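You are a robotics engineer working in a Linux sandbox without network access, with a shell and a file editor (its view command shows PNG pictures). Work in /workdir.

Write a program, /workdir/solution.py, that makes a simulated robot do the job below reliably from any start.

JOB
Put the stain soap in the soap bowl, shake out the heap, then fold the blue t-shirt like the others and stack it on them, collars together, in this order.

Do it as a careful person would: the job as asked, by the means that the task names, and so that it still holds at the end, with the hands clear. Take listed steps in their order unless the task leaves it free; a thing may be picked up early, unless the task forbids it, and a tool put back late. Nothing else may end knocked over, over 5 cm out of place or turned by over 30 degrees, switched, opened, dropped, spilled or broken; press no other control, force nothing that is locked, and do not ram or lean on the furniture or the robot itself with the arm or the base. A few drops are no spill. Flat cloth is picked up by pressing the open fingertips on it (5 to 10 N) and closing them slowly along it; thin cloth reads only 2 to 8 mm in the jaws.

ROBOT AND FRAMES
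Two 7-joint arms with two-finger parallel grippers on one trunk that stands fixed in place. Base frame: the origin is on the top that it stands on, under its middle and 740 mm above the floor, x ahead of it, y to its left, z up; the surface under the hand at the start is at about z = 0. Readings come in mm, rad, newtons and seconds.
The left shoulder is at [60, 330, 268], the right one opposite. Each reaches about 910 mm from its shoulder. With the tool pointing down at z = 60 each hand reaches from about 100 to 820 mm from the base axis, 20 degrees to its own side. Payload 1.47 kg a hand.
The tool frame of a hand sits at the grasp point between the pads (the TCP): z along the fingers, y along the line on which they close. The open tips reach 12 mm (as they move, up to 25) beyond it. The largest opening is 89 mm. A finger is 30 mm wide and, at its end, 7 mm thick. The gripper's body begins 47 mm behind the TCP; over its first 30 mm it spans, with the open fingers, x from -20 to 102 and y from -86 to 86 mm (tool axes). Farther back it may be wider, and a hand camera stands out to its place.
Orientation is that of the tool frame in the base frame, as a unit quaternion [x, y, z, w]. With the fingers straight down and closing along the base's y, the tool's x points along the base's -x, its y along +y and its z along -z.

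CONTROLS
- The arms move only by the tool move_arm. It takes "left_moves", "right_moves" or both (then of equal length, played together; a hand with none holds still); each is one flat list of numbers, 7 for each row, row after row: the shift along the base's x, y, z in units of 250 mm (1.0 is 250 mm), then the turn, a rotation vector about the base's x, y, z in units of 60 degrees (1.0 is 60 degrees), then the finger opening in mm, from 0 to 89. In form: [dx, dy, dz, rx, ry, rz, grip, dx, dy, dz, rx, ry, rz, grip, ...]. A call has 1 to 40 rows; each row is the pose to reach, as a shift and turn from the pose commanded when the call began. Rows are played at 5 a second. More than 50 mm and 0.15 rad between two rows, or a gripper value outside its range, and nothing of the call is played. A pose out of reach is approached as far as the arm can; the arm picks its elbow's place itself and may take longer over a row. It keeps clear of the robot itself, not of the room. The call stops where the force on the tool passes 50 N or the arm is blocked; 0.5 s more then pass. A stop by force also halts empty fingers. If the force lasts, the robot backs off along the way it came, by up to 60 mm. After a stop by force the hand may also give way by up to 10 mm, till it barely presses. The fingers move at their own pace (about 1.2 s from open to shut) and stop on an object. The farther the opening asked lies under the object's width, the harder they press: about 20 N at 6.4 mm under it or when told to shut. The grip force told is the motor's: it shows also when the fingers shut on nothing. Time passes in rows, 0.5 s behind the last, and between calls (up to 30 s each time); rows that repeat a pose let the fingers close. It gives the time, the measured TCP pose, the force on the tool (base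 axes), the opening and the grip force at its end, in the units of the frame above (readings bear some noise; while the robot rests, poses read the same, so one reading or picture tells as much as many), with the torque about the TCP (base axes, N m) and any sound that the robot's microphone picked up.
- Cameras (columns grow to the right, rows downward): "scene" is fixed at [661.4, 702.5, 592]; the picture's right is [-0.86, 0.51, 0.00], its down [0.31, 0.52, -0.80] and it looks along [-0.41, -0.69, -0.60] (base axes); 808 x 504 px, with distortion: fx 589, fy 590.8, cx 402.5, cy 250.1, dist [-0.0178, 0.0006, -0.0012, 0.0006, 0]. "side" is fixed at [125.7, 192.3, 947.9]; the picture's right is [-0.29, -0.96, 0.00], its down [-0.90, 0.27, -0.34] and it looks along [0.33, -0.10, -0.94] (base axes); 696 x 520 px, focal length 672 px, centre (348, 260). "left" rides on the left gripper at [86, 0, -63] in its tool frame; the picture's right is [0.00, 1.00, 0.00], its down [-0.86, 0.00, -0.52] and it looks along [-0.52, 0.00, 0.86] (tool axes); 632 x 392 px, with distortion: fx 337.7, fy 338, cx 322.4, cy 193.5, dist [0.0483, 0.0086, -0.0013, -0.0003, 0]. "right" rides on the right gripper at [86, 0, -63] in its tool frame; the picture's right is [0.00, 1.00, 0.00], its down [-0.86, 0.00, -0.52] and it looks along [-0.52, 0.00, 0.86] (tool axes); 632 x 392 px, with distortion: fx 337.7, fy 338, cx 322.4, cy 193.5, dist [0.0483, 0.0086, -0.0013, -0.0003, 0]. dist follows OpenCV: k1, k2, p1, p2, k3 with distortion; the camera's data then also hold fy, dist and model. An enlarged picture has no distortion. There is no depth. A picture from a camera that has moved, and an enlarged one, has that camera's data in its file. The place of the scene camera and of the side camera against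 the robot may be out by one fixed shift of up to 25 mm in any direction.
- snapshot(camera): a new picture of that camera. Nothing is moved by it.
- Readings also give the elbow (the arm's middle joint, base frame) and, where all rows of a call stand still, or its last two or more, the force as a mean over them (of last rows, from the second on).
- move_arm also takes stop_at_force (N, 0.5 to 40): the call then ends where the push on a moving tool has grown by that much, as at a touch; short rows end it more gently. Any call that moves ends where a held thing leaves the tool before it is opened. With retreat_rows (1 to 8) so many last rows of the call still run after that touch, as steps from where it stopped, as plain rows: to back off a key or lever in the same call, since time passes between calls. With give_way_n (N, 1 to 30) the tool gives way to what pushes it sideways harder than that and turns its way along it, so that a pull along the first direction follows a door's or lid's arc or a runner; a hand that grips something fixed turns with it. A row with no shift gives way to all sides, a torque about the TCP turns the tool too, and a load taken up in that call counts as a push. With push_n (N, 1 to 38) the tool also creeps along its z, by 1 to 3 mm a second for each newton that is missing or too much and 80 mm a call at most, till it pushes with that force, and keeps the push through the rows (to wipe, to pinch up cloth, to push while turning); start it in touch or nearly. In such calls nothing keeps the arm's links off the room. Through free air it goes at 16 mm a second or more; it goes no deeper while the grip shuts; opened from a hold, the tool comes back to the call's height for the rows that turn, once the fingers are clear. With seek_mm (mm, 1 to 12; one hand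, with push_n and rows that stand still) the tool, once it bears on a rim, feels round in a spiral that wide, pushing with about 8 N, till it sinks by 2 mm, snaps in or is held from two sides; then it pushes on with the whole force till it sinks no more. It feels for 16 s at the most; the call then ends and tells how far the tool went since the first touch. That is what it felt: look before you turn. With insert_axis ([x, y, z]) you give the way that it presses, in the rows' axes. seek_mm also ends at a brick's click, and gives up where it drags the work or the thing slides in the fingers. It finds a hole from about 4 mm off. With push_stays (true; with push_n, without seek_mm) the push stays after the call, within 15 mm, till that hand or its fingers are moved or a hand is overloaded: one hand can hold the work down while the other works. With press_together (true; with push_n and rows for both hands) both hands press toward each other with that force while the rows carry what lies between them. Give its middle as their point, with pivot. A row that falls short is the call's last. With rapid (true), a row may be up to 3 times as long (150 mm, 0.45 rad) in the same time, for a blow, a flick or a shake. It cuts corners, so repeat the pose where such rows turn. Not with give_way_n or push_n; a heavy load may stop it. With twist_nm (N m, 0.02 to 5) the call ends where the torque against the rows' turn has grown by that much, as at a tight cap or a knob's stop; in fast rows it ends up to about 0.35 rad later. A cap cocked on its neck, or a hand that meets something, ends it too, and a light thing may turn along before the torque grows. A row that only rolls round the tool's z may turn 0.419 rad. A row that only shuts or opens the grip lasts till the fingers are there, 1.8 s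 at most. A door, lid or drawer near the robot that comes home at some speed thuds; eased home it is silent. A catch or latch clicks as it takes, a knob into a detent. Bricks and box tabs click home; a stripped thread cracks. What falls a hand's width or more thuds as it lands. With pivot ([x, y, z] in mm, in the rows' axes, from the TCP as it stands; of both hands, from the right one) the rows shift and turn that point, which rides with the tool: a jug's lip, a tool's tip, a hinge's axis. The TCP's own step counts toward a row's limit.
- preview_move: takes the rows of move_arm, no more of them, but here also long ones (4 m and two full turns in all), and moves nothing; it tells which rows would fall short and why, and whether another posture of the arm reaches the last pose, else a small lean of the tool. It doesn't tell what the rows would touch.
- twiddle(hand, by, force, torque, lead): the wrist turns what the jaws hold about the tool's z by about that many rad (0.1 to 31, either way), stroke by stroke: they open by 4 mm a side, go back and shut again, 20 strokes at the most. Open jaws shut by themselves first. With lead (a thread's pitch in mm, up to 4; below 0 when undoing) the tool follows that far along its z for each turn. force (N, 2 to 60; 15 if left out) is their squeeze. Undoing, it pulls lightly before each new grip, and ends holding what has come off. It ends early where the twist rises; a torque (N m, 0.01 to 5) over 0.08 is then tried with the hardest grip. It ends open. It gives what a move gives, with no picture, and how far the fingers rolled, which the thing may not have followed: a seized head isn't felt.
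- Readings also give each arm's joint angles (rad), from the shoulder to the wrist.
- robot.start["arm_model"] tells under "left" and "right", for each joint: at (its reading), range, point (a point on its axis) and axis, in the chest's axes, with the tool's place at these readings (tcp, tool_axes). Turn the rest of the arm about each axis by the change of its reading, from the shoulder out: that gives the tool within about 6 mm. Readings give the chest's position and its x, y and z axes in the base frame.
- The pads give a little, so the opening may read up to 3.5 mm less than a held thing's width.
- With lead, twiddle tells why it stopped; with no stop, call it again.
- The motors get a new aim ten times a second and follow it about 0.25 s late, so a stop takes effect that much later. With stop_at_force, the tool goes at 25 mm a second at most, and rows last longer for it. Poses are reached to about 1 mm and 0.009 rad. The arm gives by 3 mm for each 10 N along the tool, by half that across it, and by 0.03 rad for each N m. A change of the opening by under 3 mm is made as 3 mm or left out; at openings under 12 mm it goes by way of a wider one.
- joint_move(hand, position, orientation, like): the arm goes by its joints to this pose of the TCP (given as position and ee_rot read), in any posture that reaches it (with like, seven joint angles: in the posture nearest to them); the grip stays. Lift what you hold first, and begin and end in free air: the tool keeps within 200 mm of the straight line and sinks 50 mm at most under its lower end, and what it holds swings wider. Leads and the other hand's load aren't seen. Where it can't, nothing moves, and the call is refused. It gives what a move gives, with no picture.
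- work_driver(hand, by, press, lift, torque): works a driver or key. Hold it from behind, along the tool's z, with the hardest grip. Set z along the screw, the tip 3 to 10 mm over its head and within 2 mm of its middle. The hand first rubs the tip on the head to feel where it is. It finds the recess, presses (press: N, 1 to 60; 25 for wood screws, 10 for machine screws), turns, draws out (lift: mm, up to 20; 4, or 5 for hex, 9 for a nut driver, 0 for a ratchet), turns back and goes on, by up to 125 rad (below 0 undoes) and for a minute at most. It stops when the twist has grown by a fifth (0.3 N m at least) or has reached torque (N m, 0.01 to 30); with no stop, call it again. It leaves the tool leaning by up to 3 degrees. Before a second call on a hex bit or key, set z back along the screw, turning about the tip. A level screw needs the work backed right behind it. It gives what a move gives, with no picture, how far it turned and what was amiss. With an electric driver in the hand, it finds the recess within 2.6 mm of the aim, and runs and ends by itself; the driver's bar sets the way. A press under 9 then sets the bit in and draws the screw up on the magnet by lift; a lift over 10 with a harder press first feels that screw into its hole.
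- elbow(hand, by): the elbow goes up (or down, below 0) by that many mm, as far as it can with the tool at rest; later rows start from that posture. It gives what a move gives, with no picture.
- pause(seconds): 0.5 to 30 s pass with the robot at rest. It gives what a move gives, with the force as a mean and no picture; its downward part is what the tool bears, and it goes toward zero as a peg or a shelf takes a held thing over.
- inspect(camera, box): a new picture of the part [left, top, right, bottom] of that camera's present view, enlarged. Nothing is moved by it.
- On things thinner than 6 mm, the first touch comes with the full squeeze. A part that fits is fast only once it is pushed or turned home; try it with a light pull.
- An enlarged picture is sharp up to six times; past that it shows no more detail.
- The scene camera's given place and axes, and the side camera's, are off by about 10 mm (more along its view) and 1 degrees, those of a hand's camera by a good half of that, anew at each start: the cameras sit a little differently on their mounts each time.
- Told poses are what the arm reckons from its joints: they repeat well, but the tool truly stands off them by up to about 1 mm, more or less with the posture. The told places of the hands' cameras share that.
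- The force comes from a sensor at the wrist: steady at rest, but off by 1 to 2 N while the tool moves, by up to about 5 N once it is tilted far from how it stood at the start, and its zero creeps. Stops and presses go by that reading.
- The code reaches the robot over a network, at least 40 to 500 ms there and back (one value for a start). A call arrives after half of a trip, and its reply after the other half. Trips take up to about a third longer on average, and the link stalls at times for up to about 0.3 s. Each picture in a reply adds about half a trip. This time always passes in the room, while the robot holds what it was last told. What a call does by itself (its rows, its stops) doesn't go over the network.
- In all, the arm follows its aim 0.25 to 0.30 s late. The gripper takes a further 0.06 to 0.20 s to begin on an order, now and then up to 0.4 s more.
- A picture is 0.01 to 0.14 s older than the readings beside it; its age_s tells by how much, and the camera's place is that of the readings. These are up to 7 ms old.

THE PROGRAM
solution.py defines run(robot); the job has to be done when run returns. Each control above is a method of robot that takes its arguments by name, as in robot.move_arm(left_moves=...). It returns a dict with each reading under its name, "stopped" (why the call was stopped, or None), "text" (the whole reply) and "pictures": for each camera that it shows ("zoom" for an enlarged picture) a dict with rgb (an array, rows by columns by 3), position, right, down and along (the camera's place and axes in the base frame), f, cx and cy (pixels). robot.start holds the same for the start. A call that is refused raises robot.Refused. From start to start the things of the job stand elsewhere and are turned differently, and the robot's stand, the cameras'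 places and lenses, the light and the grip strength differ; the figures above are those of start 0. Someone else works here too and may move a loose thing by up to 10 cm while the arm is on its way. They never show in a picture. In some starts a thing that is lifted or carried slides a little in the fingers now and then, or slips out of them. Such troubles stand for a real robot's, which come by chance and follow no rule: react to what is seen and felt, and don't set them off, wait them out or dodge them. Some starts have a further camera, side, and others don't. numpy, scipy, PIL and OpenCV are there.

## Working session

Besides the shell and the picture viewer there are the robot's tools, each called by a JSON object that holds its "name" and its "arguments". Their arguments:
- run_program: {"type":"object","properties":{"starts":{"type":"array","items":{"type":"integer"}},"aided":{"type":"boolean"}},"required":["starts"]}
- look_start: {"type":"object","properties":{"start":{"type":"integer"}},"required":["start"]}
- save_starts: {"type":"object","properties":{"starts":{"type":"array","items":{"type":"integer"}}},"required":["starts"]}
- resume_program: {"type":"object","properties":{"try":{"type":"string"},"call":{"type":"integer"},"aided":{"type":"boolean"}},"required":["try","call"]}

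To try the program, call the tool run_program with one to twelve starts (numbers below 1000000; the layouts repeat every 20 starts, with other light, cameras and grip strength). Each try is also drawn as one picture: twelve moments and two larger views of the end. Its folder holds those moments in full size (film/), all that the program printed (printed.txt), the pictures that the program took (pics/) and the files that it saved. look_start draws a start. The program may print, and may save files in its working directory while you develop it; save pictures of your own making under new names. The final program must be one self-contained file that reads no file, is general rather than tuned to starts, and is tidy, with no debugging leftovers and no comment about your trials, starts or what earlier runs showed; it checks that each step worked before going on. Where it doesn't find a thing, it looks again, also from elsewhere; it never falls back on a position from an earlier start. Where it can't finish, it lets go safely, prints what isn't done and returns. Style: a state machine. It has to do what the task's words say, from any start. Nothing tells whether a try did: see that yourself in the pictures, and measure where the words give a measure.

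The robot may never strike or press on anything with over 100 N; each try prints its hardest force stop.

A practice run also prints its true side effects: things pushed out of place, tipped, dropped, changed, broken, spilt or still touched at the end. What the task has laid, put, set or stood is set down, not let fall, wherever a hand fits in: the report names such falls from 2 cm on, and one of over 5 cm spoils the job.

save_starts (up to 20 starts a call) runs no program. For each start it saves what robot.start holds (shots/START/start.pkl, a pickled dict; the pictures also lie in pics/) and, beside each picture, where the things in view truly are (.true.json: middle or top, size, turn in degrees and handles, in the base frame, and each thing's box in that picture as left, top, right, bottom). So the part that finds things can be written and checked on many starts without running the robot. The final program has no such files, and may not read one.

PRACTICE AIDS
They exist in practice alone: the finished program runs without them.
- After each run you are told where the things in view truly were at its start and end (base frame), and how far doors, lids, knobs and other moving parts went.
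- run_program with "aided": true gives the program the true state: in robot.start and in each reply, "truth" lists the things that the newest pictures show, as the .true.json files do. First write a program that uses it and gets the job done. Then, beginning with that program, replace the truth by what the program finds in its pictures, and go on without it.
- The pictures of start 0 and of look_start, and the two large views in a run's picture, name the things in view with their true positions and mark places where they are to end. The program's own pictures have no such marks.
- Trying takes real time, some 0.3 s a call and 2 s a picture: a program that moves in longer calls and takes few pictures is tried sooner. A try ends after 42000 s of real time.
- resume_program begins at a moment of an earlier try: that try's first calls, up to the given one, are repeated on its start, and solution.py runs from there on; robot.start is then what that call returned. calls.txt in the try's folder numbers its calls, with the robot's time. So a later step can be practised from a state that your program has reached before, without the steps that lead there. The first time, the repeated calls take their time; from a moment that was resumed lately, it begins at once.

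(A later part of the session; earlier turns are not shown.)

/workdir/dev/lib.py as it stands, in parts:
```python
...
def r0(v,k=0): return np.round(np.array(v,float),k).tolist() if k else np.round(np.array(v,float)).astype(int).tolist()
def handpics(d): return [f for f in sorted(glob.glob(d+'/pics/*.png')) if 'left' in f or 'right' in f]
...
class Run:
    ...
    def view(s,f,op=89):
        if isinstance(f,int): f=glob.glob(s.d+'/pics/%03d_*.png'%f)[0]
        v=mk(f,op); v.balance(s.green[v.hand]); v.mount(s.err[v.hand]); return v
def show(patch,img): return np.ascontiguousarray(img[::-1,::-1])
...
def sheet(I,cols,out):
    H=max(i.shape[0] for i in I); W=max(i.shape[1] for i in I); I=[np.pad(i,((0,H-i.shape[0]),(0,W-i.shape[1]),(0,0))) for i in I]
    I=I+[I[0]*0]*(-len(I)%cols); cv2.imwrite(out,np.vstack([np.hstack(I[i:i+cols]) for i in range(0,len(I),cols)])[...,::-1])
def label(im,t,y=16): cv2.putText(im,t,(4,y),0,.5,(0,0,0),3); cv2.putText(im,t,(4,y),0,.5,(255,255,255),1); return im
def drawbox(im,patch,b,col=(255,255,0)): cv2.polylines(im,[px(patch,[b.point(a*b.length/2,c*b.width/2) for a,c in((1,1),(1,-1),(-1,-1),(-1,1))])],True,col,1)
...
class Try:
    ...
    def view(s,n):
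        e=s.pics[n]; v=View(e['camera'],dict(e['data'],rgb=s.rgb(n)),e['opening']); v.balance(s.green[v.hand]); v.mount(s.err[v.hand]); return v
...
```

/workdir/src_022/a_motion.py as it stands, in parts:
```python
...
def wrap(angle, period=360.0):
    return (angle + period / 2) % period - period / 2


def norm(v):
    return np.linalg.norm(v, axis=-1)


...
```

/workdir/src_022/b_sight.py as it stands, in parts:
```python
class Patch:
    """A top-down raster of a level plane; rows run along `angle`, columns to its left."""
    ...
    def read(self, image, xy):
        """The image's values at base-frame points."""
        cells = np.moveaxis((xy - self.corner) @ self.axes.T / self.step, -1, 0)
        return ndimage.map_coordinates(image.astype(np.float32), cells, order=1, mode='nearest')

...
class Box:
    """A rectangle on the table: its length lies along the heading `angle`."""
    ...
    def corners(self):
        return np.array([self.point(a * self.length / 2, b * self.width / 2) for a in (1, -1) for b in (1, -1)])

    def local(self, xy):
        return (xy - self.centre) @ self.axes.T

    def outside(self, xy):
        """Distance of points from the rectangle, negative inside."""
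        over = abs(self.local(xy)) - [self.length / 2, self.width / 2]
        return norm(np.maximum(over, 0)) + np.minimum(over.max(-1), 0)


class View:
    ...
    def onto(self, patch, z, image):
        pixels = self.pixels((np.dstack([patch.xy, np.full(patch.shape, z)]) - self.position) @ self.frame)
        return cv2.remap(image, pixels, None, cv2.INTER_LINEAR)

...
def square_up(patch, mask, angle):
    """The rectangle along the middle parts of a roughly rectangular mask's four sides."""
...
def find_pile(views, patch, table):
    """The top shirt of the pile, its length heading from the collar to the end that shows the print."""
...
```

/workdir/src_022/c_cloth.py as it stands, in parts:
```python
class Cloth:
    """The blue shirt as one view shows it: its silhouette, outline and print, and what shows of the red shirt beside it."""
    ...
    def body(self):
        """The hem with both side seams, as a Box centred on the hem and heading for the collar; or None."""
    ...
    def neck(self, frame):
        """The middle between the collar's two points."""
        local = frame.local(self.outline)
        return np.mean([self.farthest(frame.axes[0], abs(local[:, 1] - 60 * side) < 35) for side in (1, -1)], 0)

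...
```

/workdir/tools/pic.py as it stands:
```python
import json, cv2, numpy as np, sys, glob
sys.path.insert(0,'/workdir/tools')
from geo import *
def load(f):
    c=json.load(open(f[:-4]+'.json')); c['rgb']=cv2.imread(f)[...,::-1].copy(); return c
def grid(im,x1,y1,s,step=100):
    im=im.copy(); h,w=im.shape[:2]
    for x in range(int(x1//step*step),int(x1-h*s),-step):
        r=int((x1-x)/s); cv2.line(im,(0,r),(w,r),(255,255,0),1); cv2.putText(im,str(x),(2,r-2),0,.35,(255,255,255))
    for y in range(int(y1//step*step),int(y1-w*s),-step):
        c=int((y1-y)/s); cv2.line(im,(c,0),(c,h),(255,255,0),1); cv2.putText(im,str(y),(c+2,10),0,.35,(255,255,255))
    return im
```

```bash
cd /workdir; ls runs/022_start460 runs/022_start460/film; ls runs/022_start460/pics | head -40; ls runs/022_start460/pics | wc -l; tail -12 runs/022_start460/calls.txt | cut -c1-200; cat dev/ends.py
```

```text
runs/022_start460:
calls.txt
film
film.png
pics
printed.txt
solution.py

runs/022_start460/film:
00_0s.png
01_20s.png
02_46s.png
03_64s.png
04_92s.png
05_120s.png
06_143s.png
07_178s.png
08_213s.png
09_254s.png
10_319s.png
11_356s.png
000_left.json
000_left.png
000_right.json
000_right.png
000_scene.json
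000_scene.png
000_side.json
000_side.png
001_left.json
001_left.png
002_right.json
002_right.png
007_left.json
007_left.png
009_left.json
009_left.png
012_left.json
012_left.png
014_left.json
014_left.png
018_right.json
018_right.png
020_right.json
020_right.png
023_right.json
023_right.png
025_right.json
025_right.png
030_left.json
030_left.png
033_left.json
033_left.png
039_left.json
039_left.png
050_left.json
050_left.png
053_left.json
053_left.png
076_left.json
076_left.png
56
139 326.8 s joint_move
140 326.9 s snapshot
141 328.6 s move_arm
142 330.2 s joint_move
143 330.3 s preview_move
144 336.7 s move_arm
145 343.4 s move_arm
146 349.8 s move_arm
147 351.3 s move_arm
148 353.6 s joint_move
149 353.7 s snapshot
150 356.3 s joint_move
exec(open('/workdir/dev/lib.py').read())
I=[]
for T in batch(*map(int,sys.argv[1:])):
    n=T.tagged('end')[-1]; v=T.view(n); m=[e for e in T.E if e['kind']=='measure'][-1]; b=B_(m['pile'])
    q=Patch(b.centre,(155,150),.75,b.angle); im=show(q,v.onto(q,55,v.rgb)); drawbox(im,q,Box(b.centre,b.angle,244,215),(255,80,80)); I.append(label(im,T.name))
sheet(I,4,'/workdir/view/a.png')
```

View /workdir/runs/022_start462/film.png

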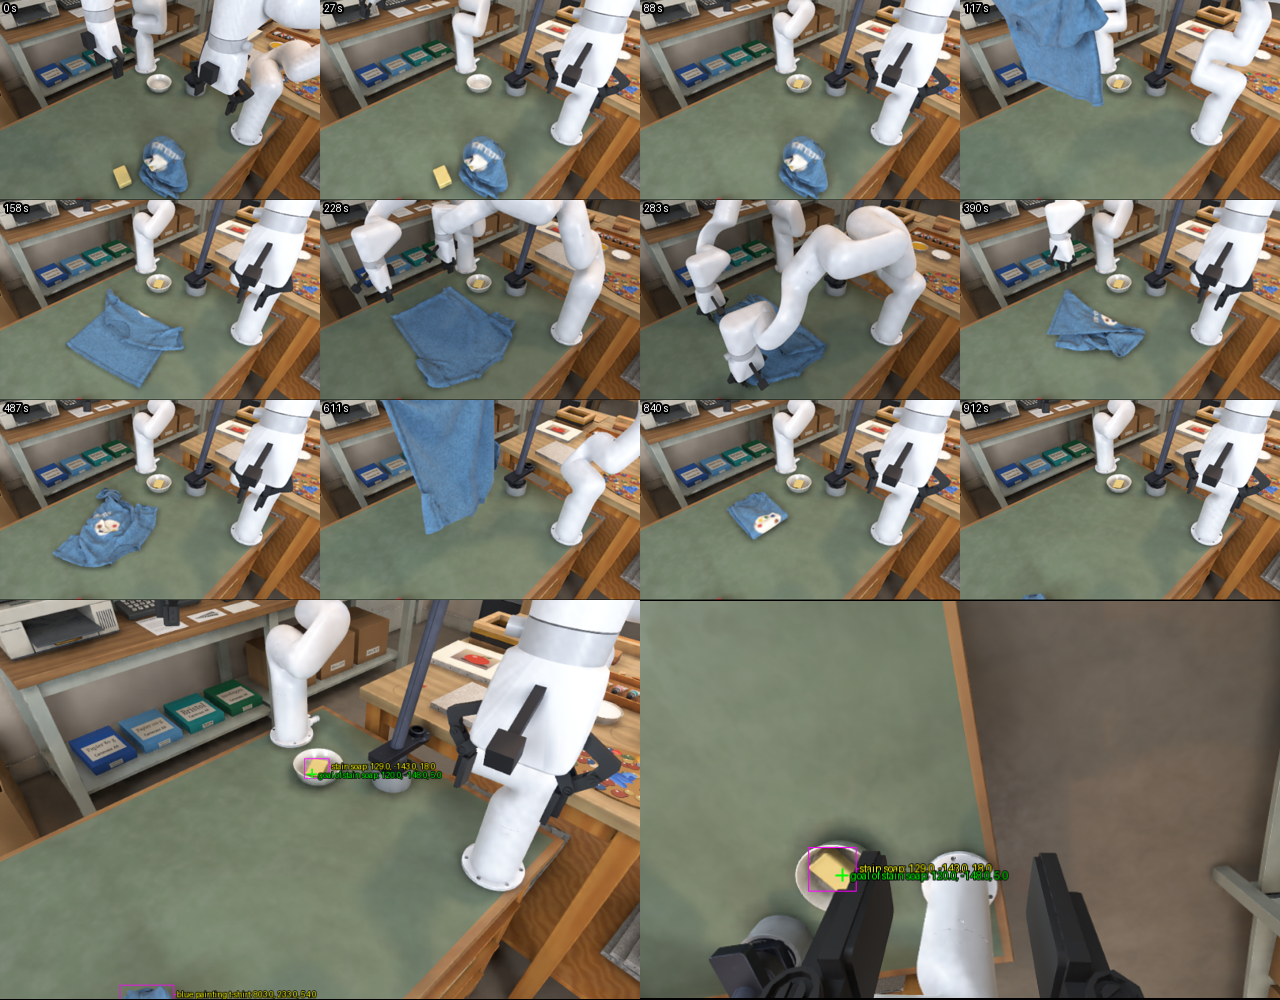

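```bash
cd /workdir; cat > dev/cends.py <<'E'
# ends of clean-build runs, from the program's own pictures
exec(open('/workdir/dev/lib.py').read())
I=[]
for d in [d for a in sys.argv[1:] for d in sorted(glob.glob('/workdir/runs/%03d_start*'%int(a)))]:
    name=d.split('start')[-1]; R=Run(d,slice(2,12)); F=handpics(d); pile=None
    for f in F[::-1][2:]:
        v=R.view(f)
        if v.position[2]>540: continue
        q=Patch(v.position[:2],420,2.0); p=find_pile([v],q,R.table)
        if p: pile=p; break
    v=R.view(F[-1]); c=Cloth(v,R.table,55); b=square_up(c.patch,c.mask,pile.angle)
    off=pile.local(b.corners())-pile.local(pile.corners()); al,ac=b.local(c.patch.xy[c.motif]).T
    fill=(b.outside(c.points)<0).sum()/(b.length*b.width)
    print(name,'pile',r0([*pile.centre,pile.angle,pile.length,pile.width]),'stack %dx%d'%(b.length,b.width),'at',r0(pile.local(b.centre)),'turn %.1f'%wrap(b.angle-pile.angle),'corner off %d'%abs(off).max(),'out %.0f'%b.outside(c.outline).max(),'beyond pile %.0f'%Box(pile.centre,pile.angle,244,215).outside(c.outline).max(),'fill %.3f'%fill,'print across %.0f'%ac.mean(),open(d+'/printed.txt').read().count('Trouble'),'troubles')
    q=Patch(pile.centre,(155,150),.75,pile.angle); im=show(q,v.onto(q,55,v.rgb)); drawbox(im,q,Box(pile.centre,pile.angle,244,215),(255,80,80)); I.append(label(im,name))
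sheet(I,4,'/workdir/view/a.png')
E
python dev/cends.py 22; for d in runs/022_*; do echo $d; cat $d/printed.txt; done
```

```text
460 pile [482, -267, -11, 227, 206] stack 234x219 at [6, -5] turn -5.4 corner off 22 out 10 beyond pile 11 fill 0.961 print across 3 0 troubles
461 pile [521, -164, -3, 228, 205] stack 224x213 at [6, 10] turn 0.4 corner off 14 out 12 beyond pile 13 fill 0.949 print across -2 0 troubles
462 pile [802, 226, 88, 227, 204] stack 228x202 at [2, 1] turn -0.7 corner off 4 out 9 beyond pile -1 fill 0.965 print across -7 0 troubles
463 pile [519, -511, 6, 227, 204] stack 232x202 at [-2, 7] turn 2.1 corner off 12 out 9 beyond pile 7 fill 0.974 print across -13 1 troubles
464 pile [477, -321, -18, 228, 205] stack 228x210 at [7, -3] turn -3.3 corner off 13 out 7 beyond pile 4 fill 0.956 print across -6 0 troubles
466 pile [478, -394, -11, 228, 205] stack 231x224 at [1, 3] turn -0.6 corner off 13 out 10 beyond pile 9 fill 0.947 print across -6 1 troubles
467 pile [429, -472, 20, 228, 206] stack 232x208 at [-3, 1] turn 0.8 corner off 7 out 7 beyond pile 5 fill 0.967 print across 3 0 troubles
468 pile [479, -516, -13, 228, 205] stack 237x204 at [1, 3] turn 4.6 corner off 13 out 9 beyond pile 4 fill 0.949 print across 1 1 troubles
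469 pile [480, -444, -18, 228, 204] stack 220x204 at [4, 12] turn 1.1 corner off 14 out 13 beyond pile 10 fill 0.950 print across -3 0 troubles
472 pile [834, 186, 99, 228, 205] stack 231x194 at [-3, -9] turn -2.1 corner off 18 out 9 beyond pile 4 fill 0.961 print across 0 0 troubles
473 pile [475, -525, -6, 227, 205] stack 231x213 at [-1, 5] turn 2.0 corner off 13 out 13 beyond pile 9 fill 0.961 print across -12 0 troubles
474 pile [439, -476, -11, 227, 205] stack 233x211 at [3, 3] turn 0.8 corner off 8 out 5 beyond pile 4 fill 0.952 print across -4 0 troubles
runs/022_start460
runs/022_start461
runs/022_start462
runs/022_start463
Trouble in carrying the soap: stopped in row 10 (right hand): the held thing left the tool; the commanded pose is now the measured one
runs/022_start464
runs/022_start466
Trouble in carrying the soap: stopped in row 7 (left hand): the held thing left the tool; the commanded pose is now the measured one
runs/022_start467
runs/022_start468
Trouble in carrying the soap: stopped in row 4 (right hand): the held thing left the tool; the commanded pose is now the measured one
runs/022_start469
runs/022_start472
runs/022_start473
runs/022_start474
```

View /workdir/view/a.png

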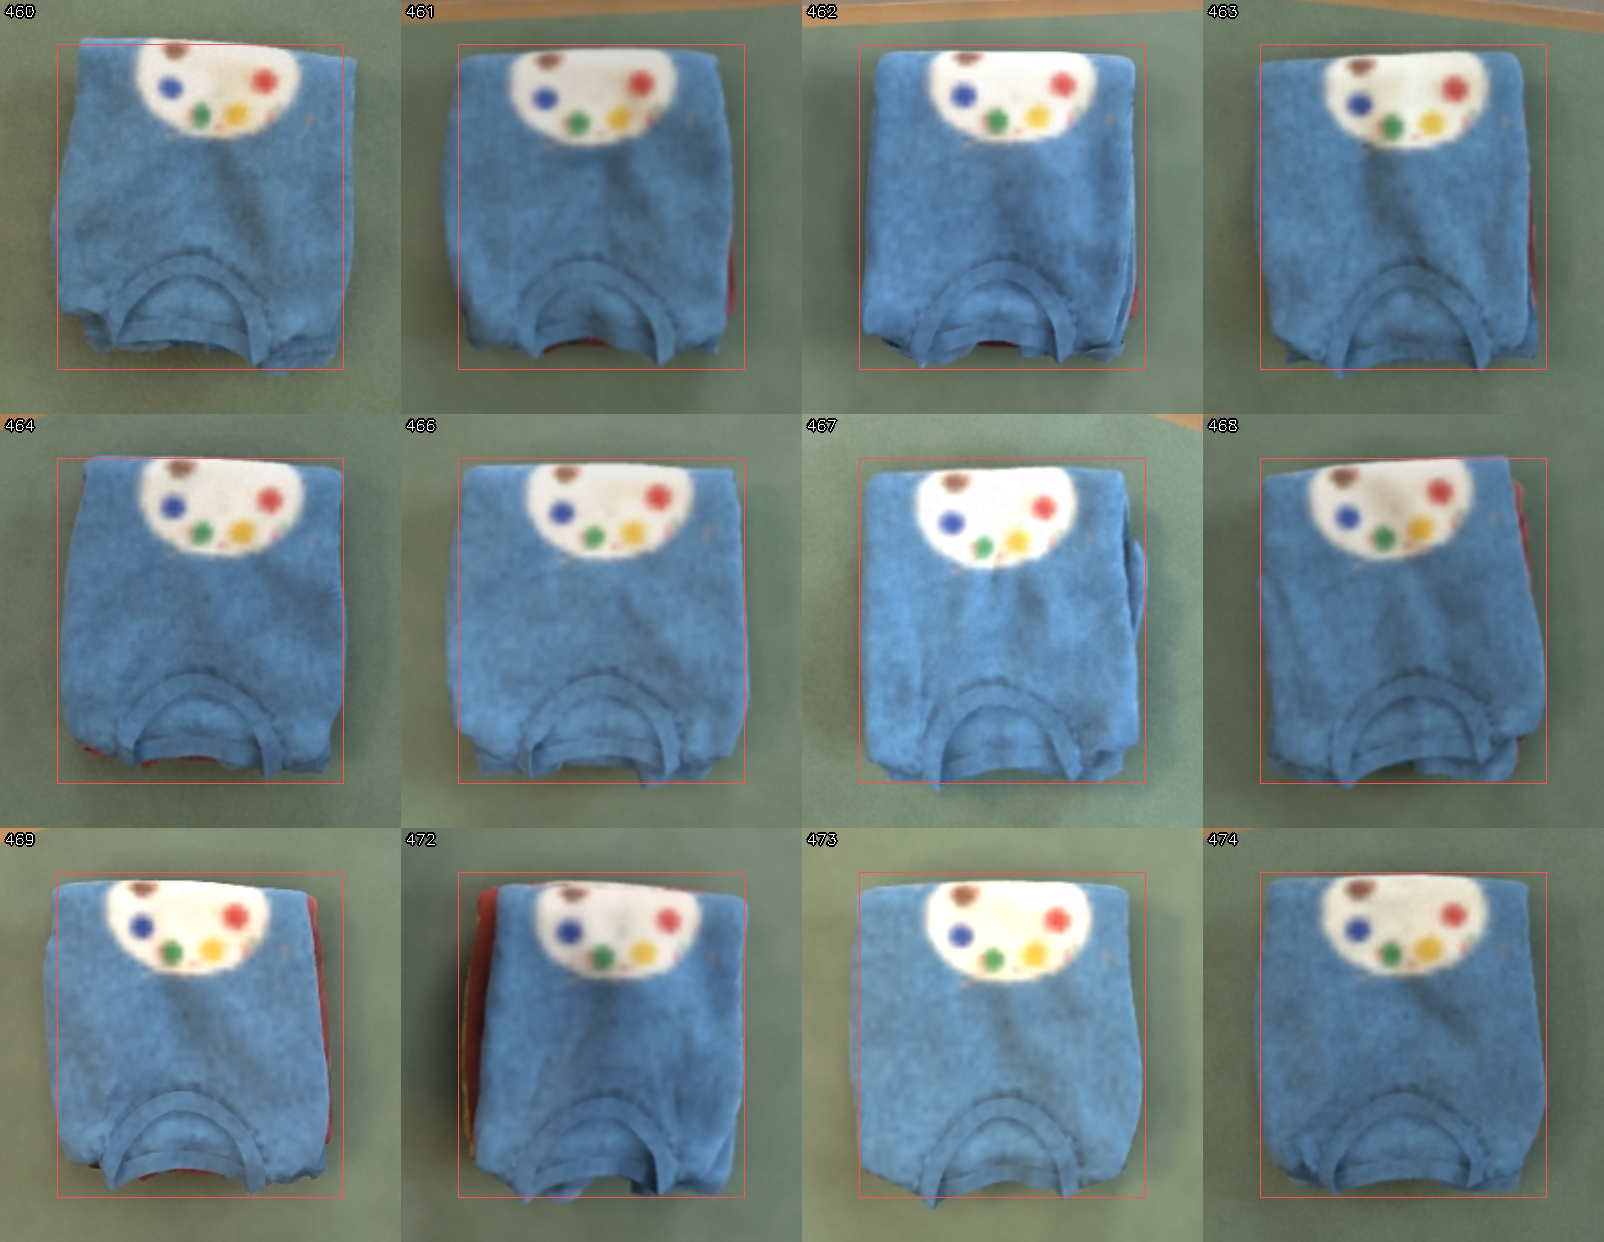

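```bash
cd /workdir; cat > dev/cseq.py <<'E'
exec(open('/workdir/dev/lib.py').read())
d=glob.glob('/workdir/runs/*_start%s'%sys.argv[1])[-1]; R=Run(d,slice(2,12)); I=[]; lo,hi=(map(int,sys.argv[2:4]) if sys.argv[2:] else (0,999))
for f in handpics(d)[12:]:
    n=int(os.path.basename(f)[:3])
    if not lo<=n<=hi: continue
    v=R.view(f); q=Patch(v.position[:2],(330,380),2.0); t='%d'%n
    try:
        c=Cloth(v,R.table,4); q=Patch(c.centre,(330,380),2.0); b=c.body()
        if b: t+=' body %s len %.0f'%('up' if b.face_up else 'down',norm(c.neck(b)-b.centre))
    except Exception as e: pass
    I.append(label(show(q,v.onto(q,4,v.rgb)),t))
sheet(I,5,'/workdir/view/a.png')
E
python dev/cseq.py 462
```

```text
(no output)
```

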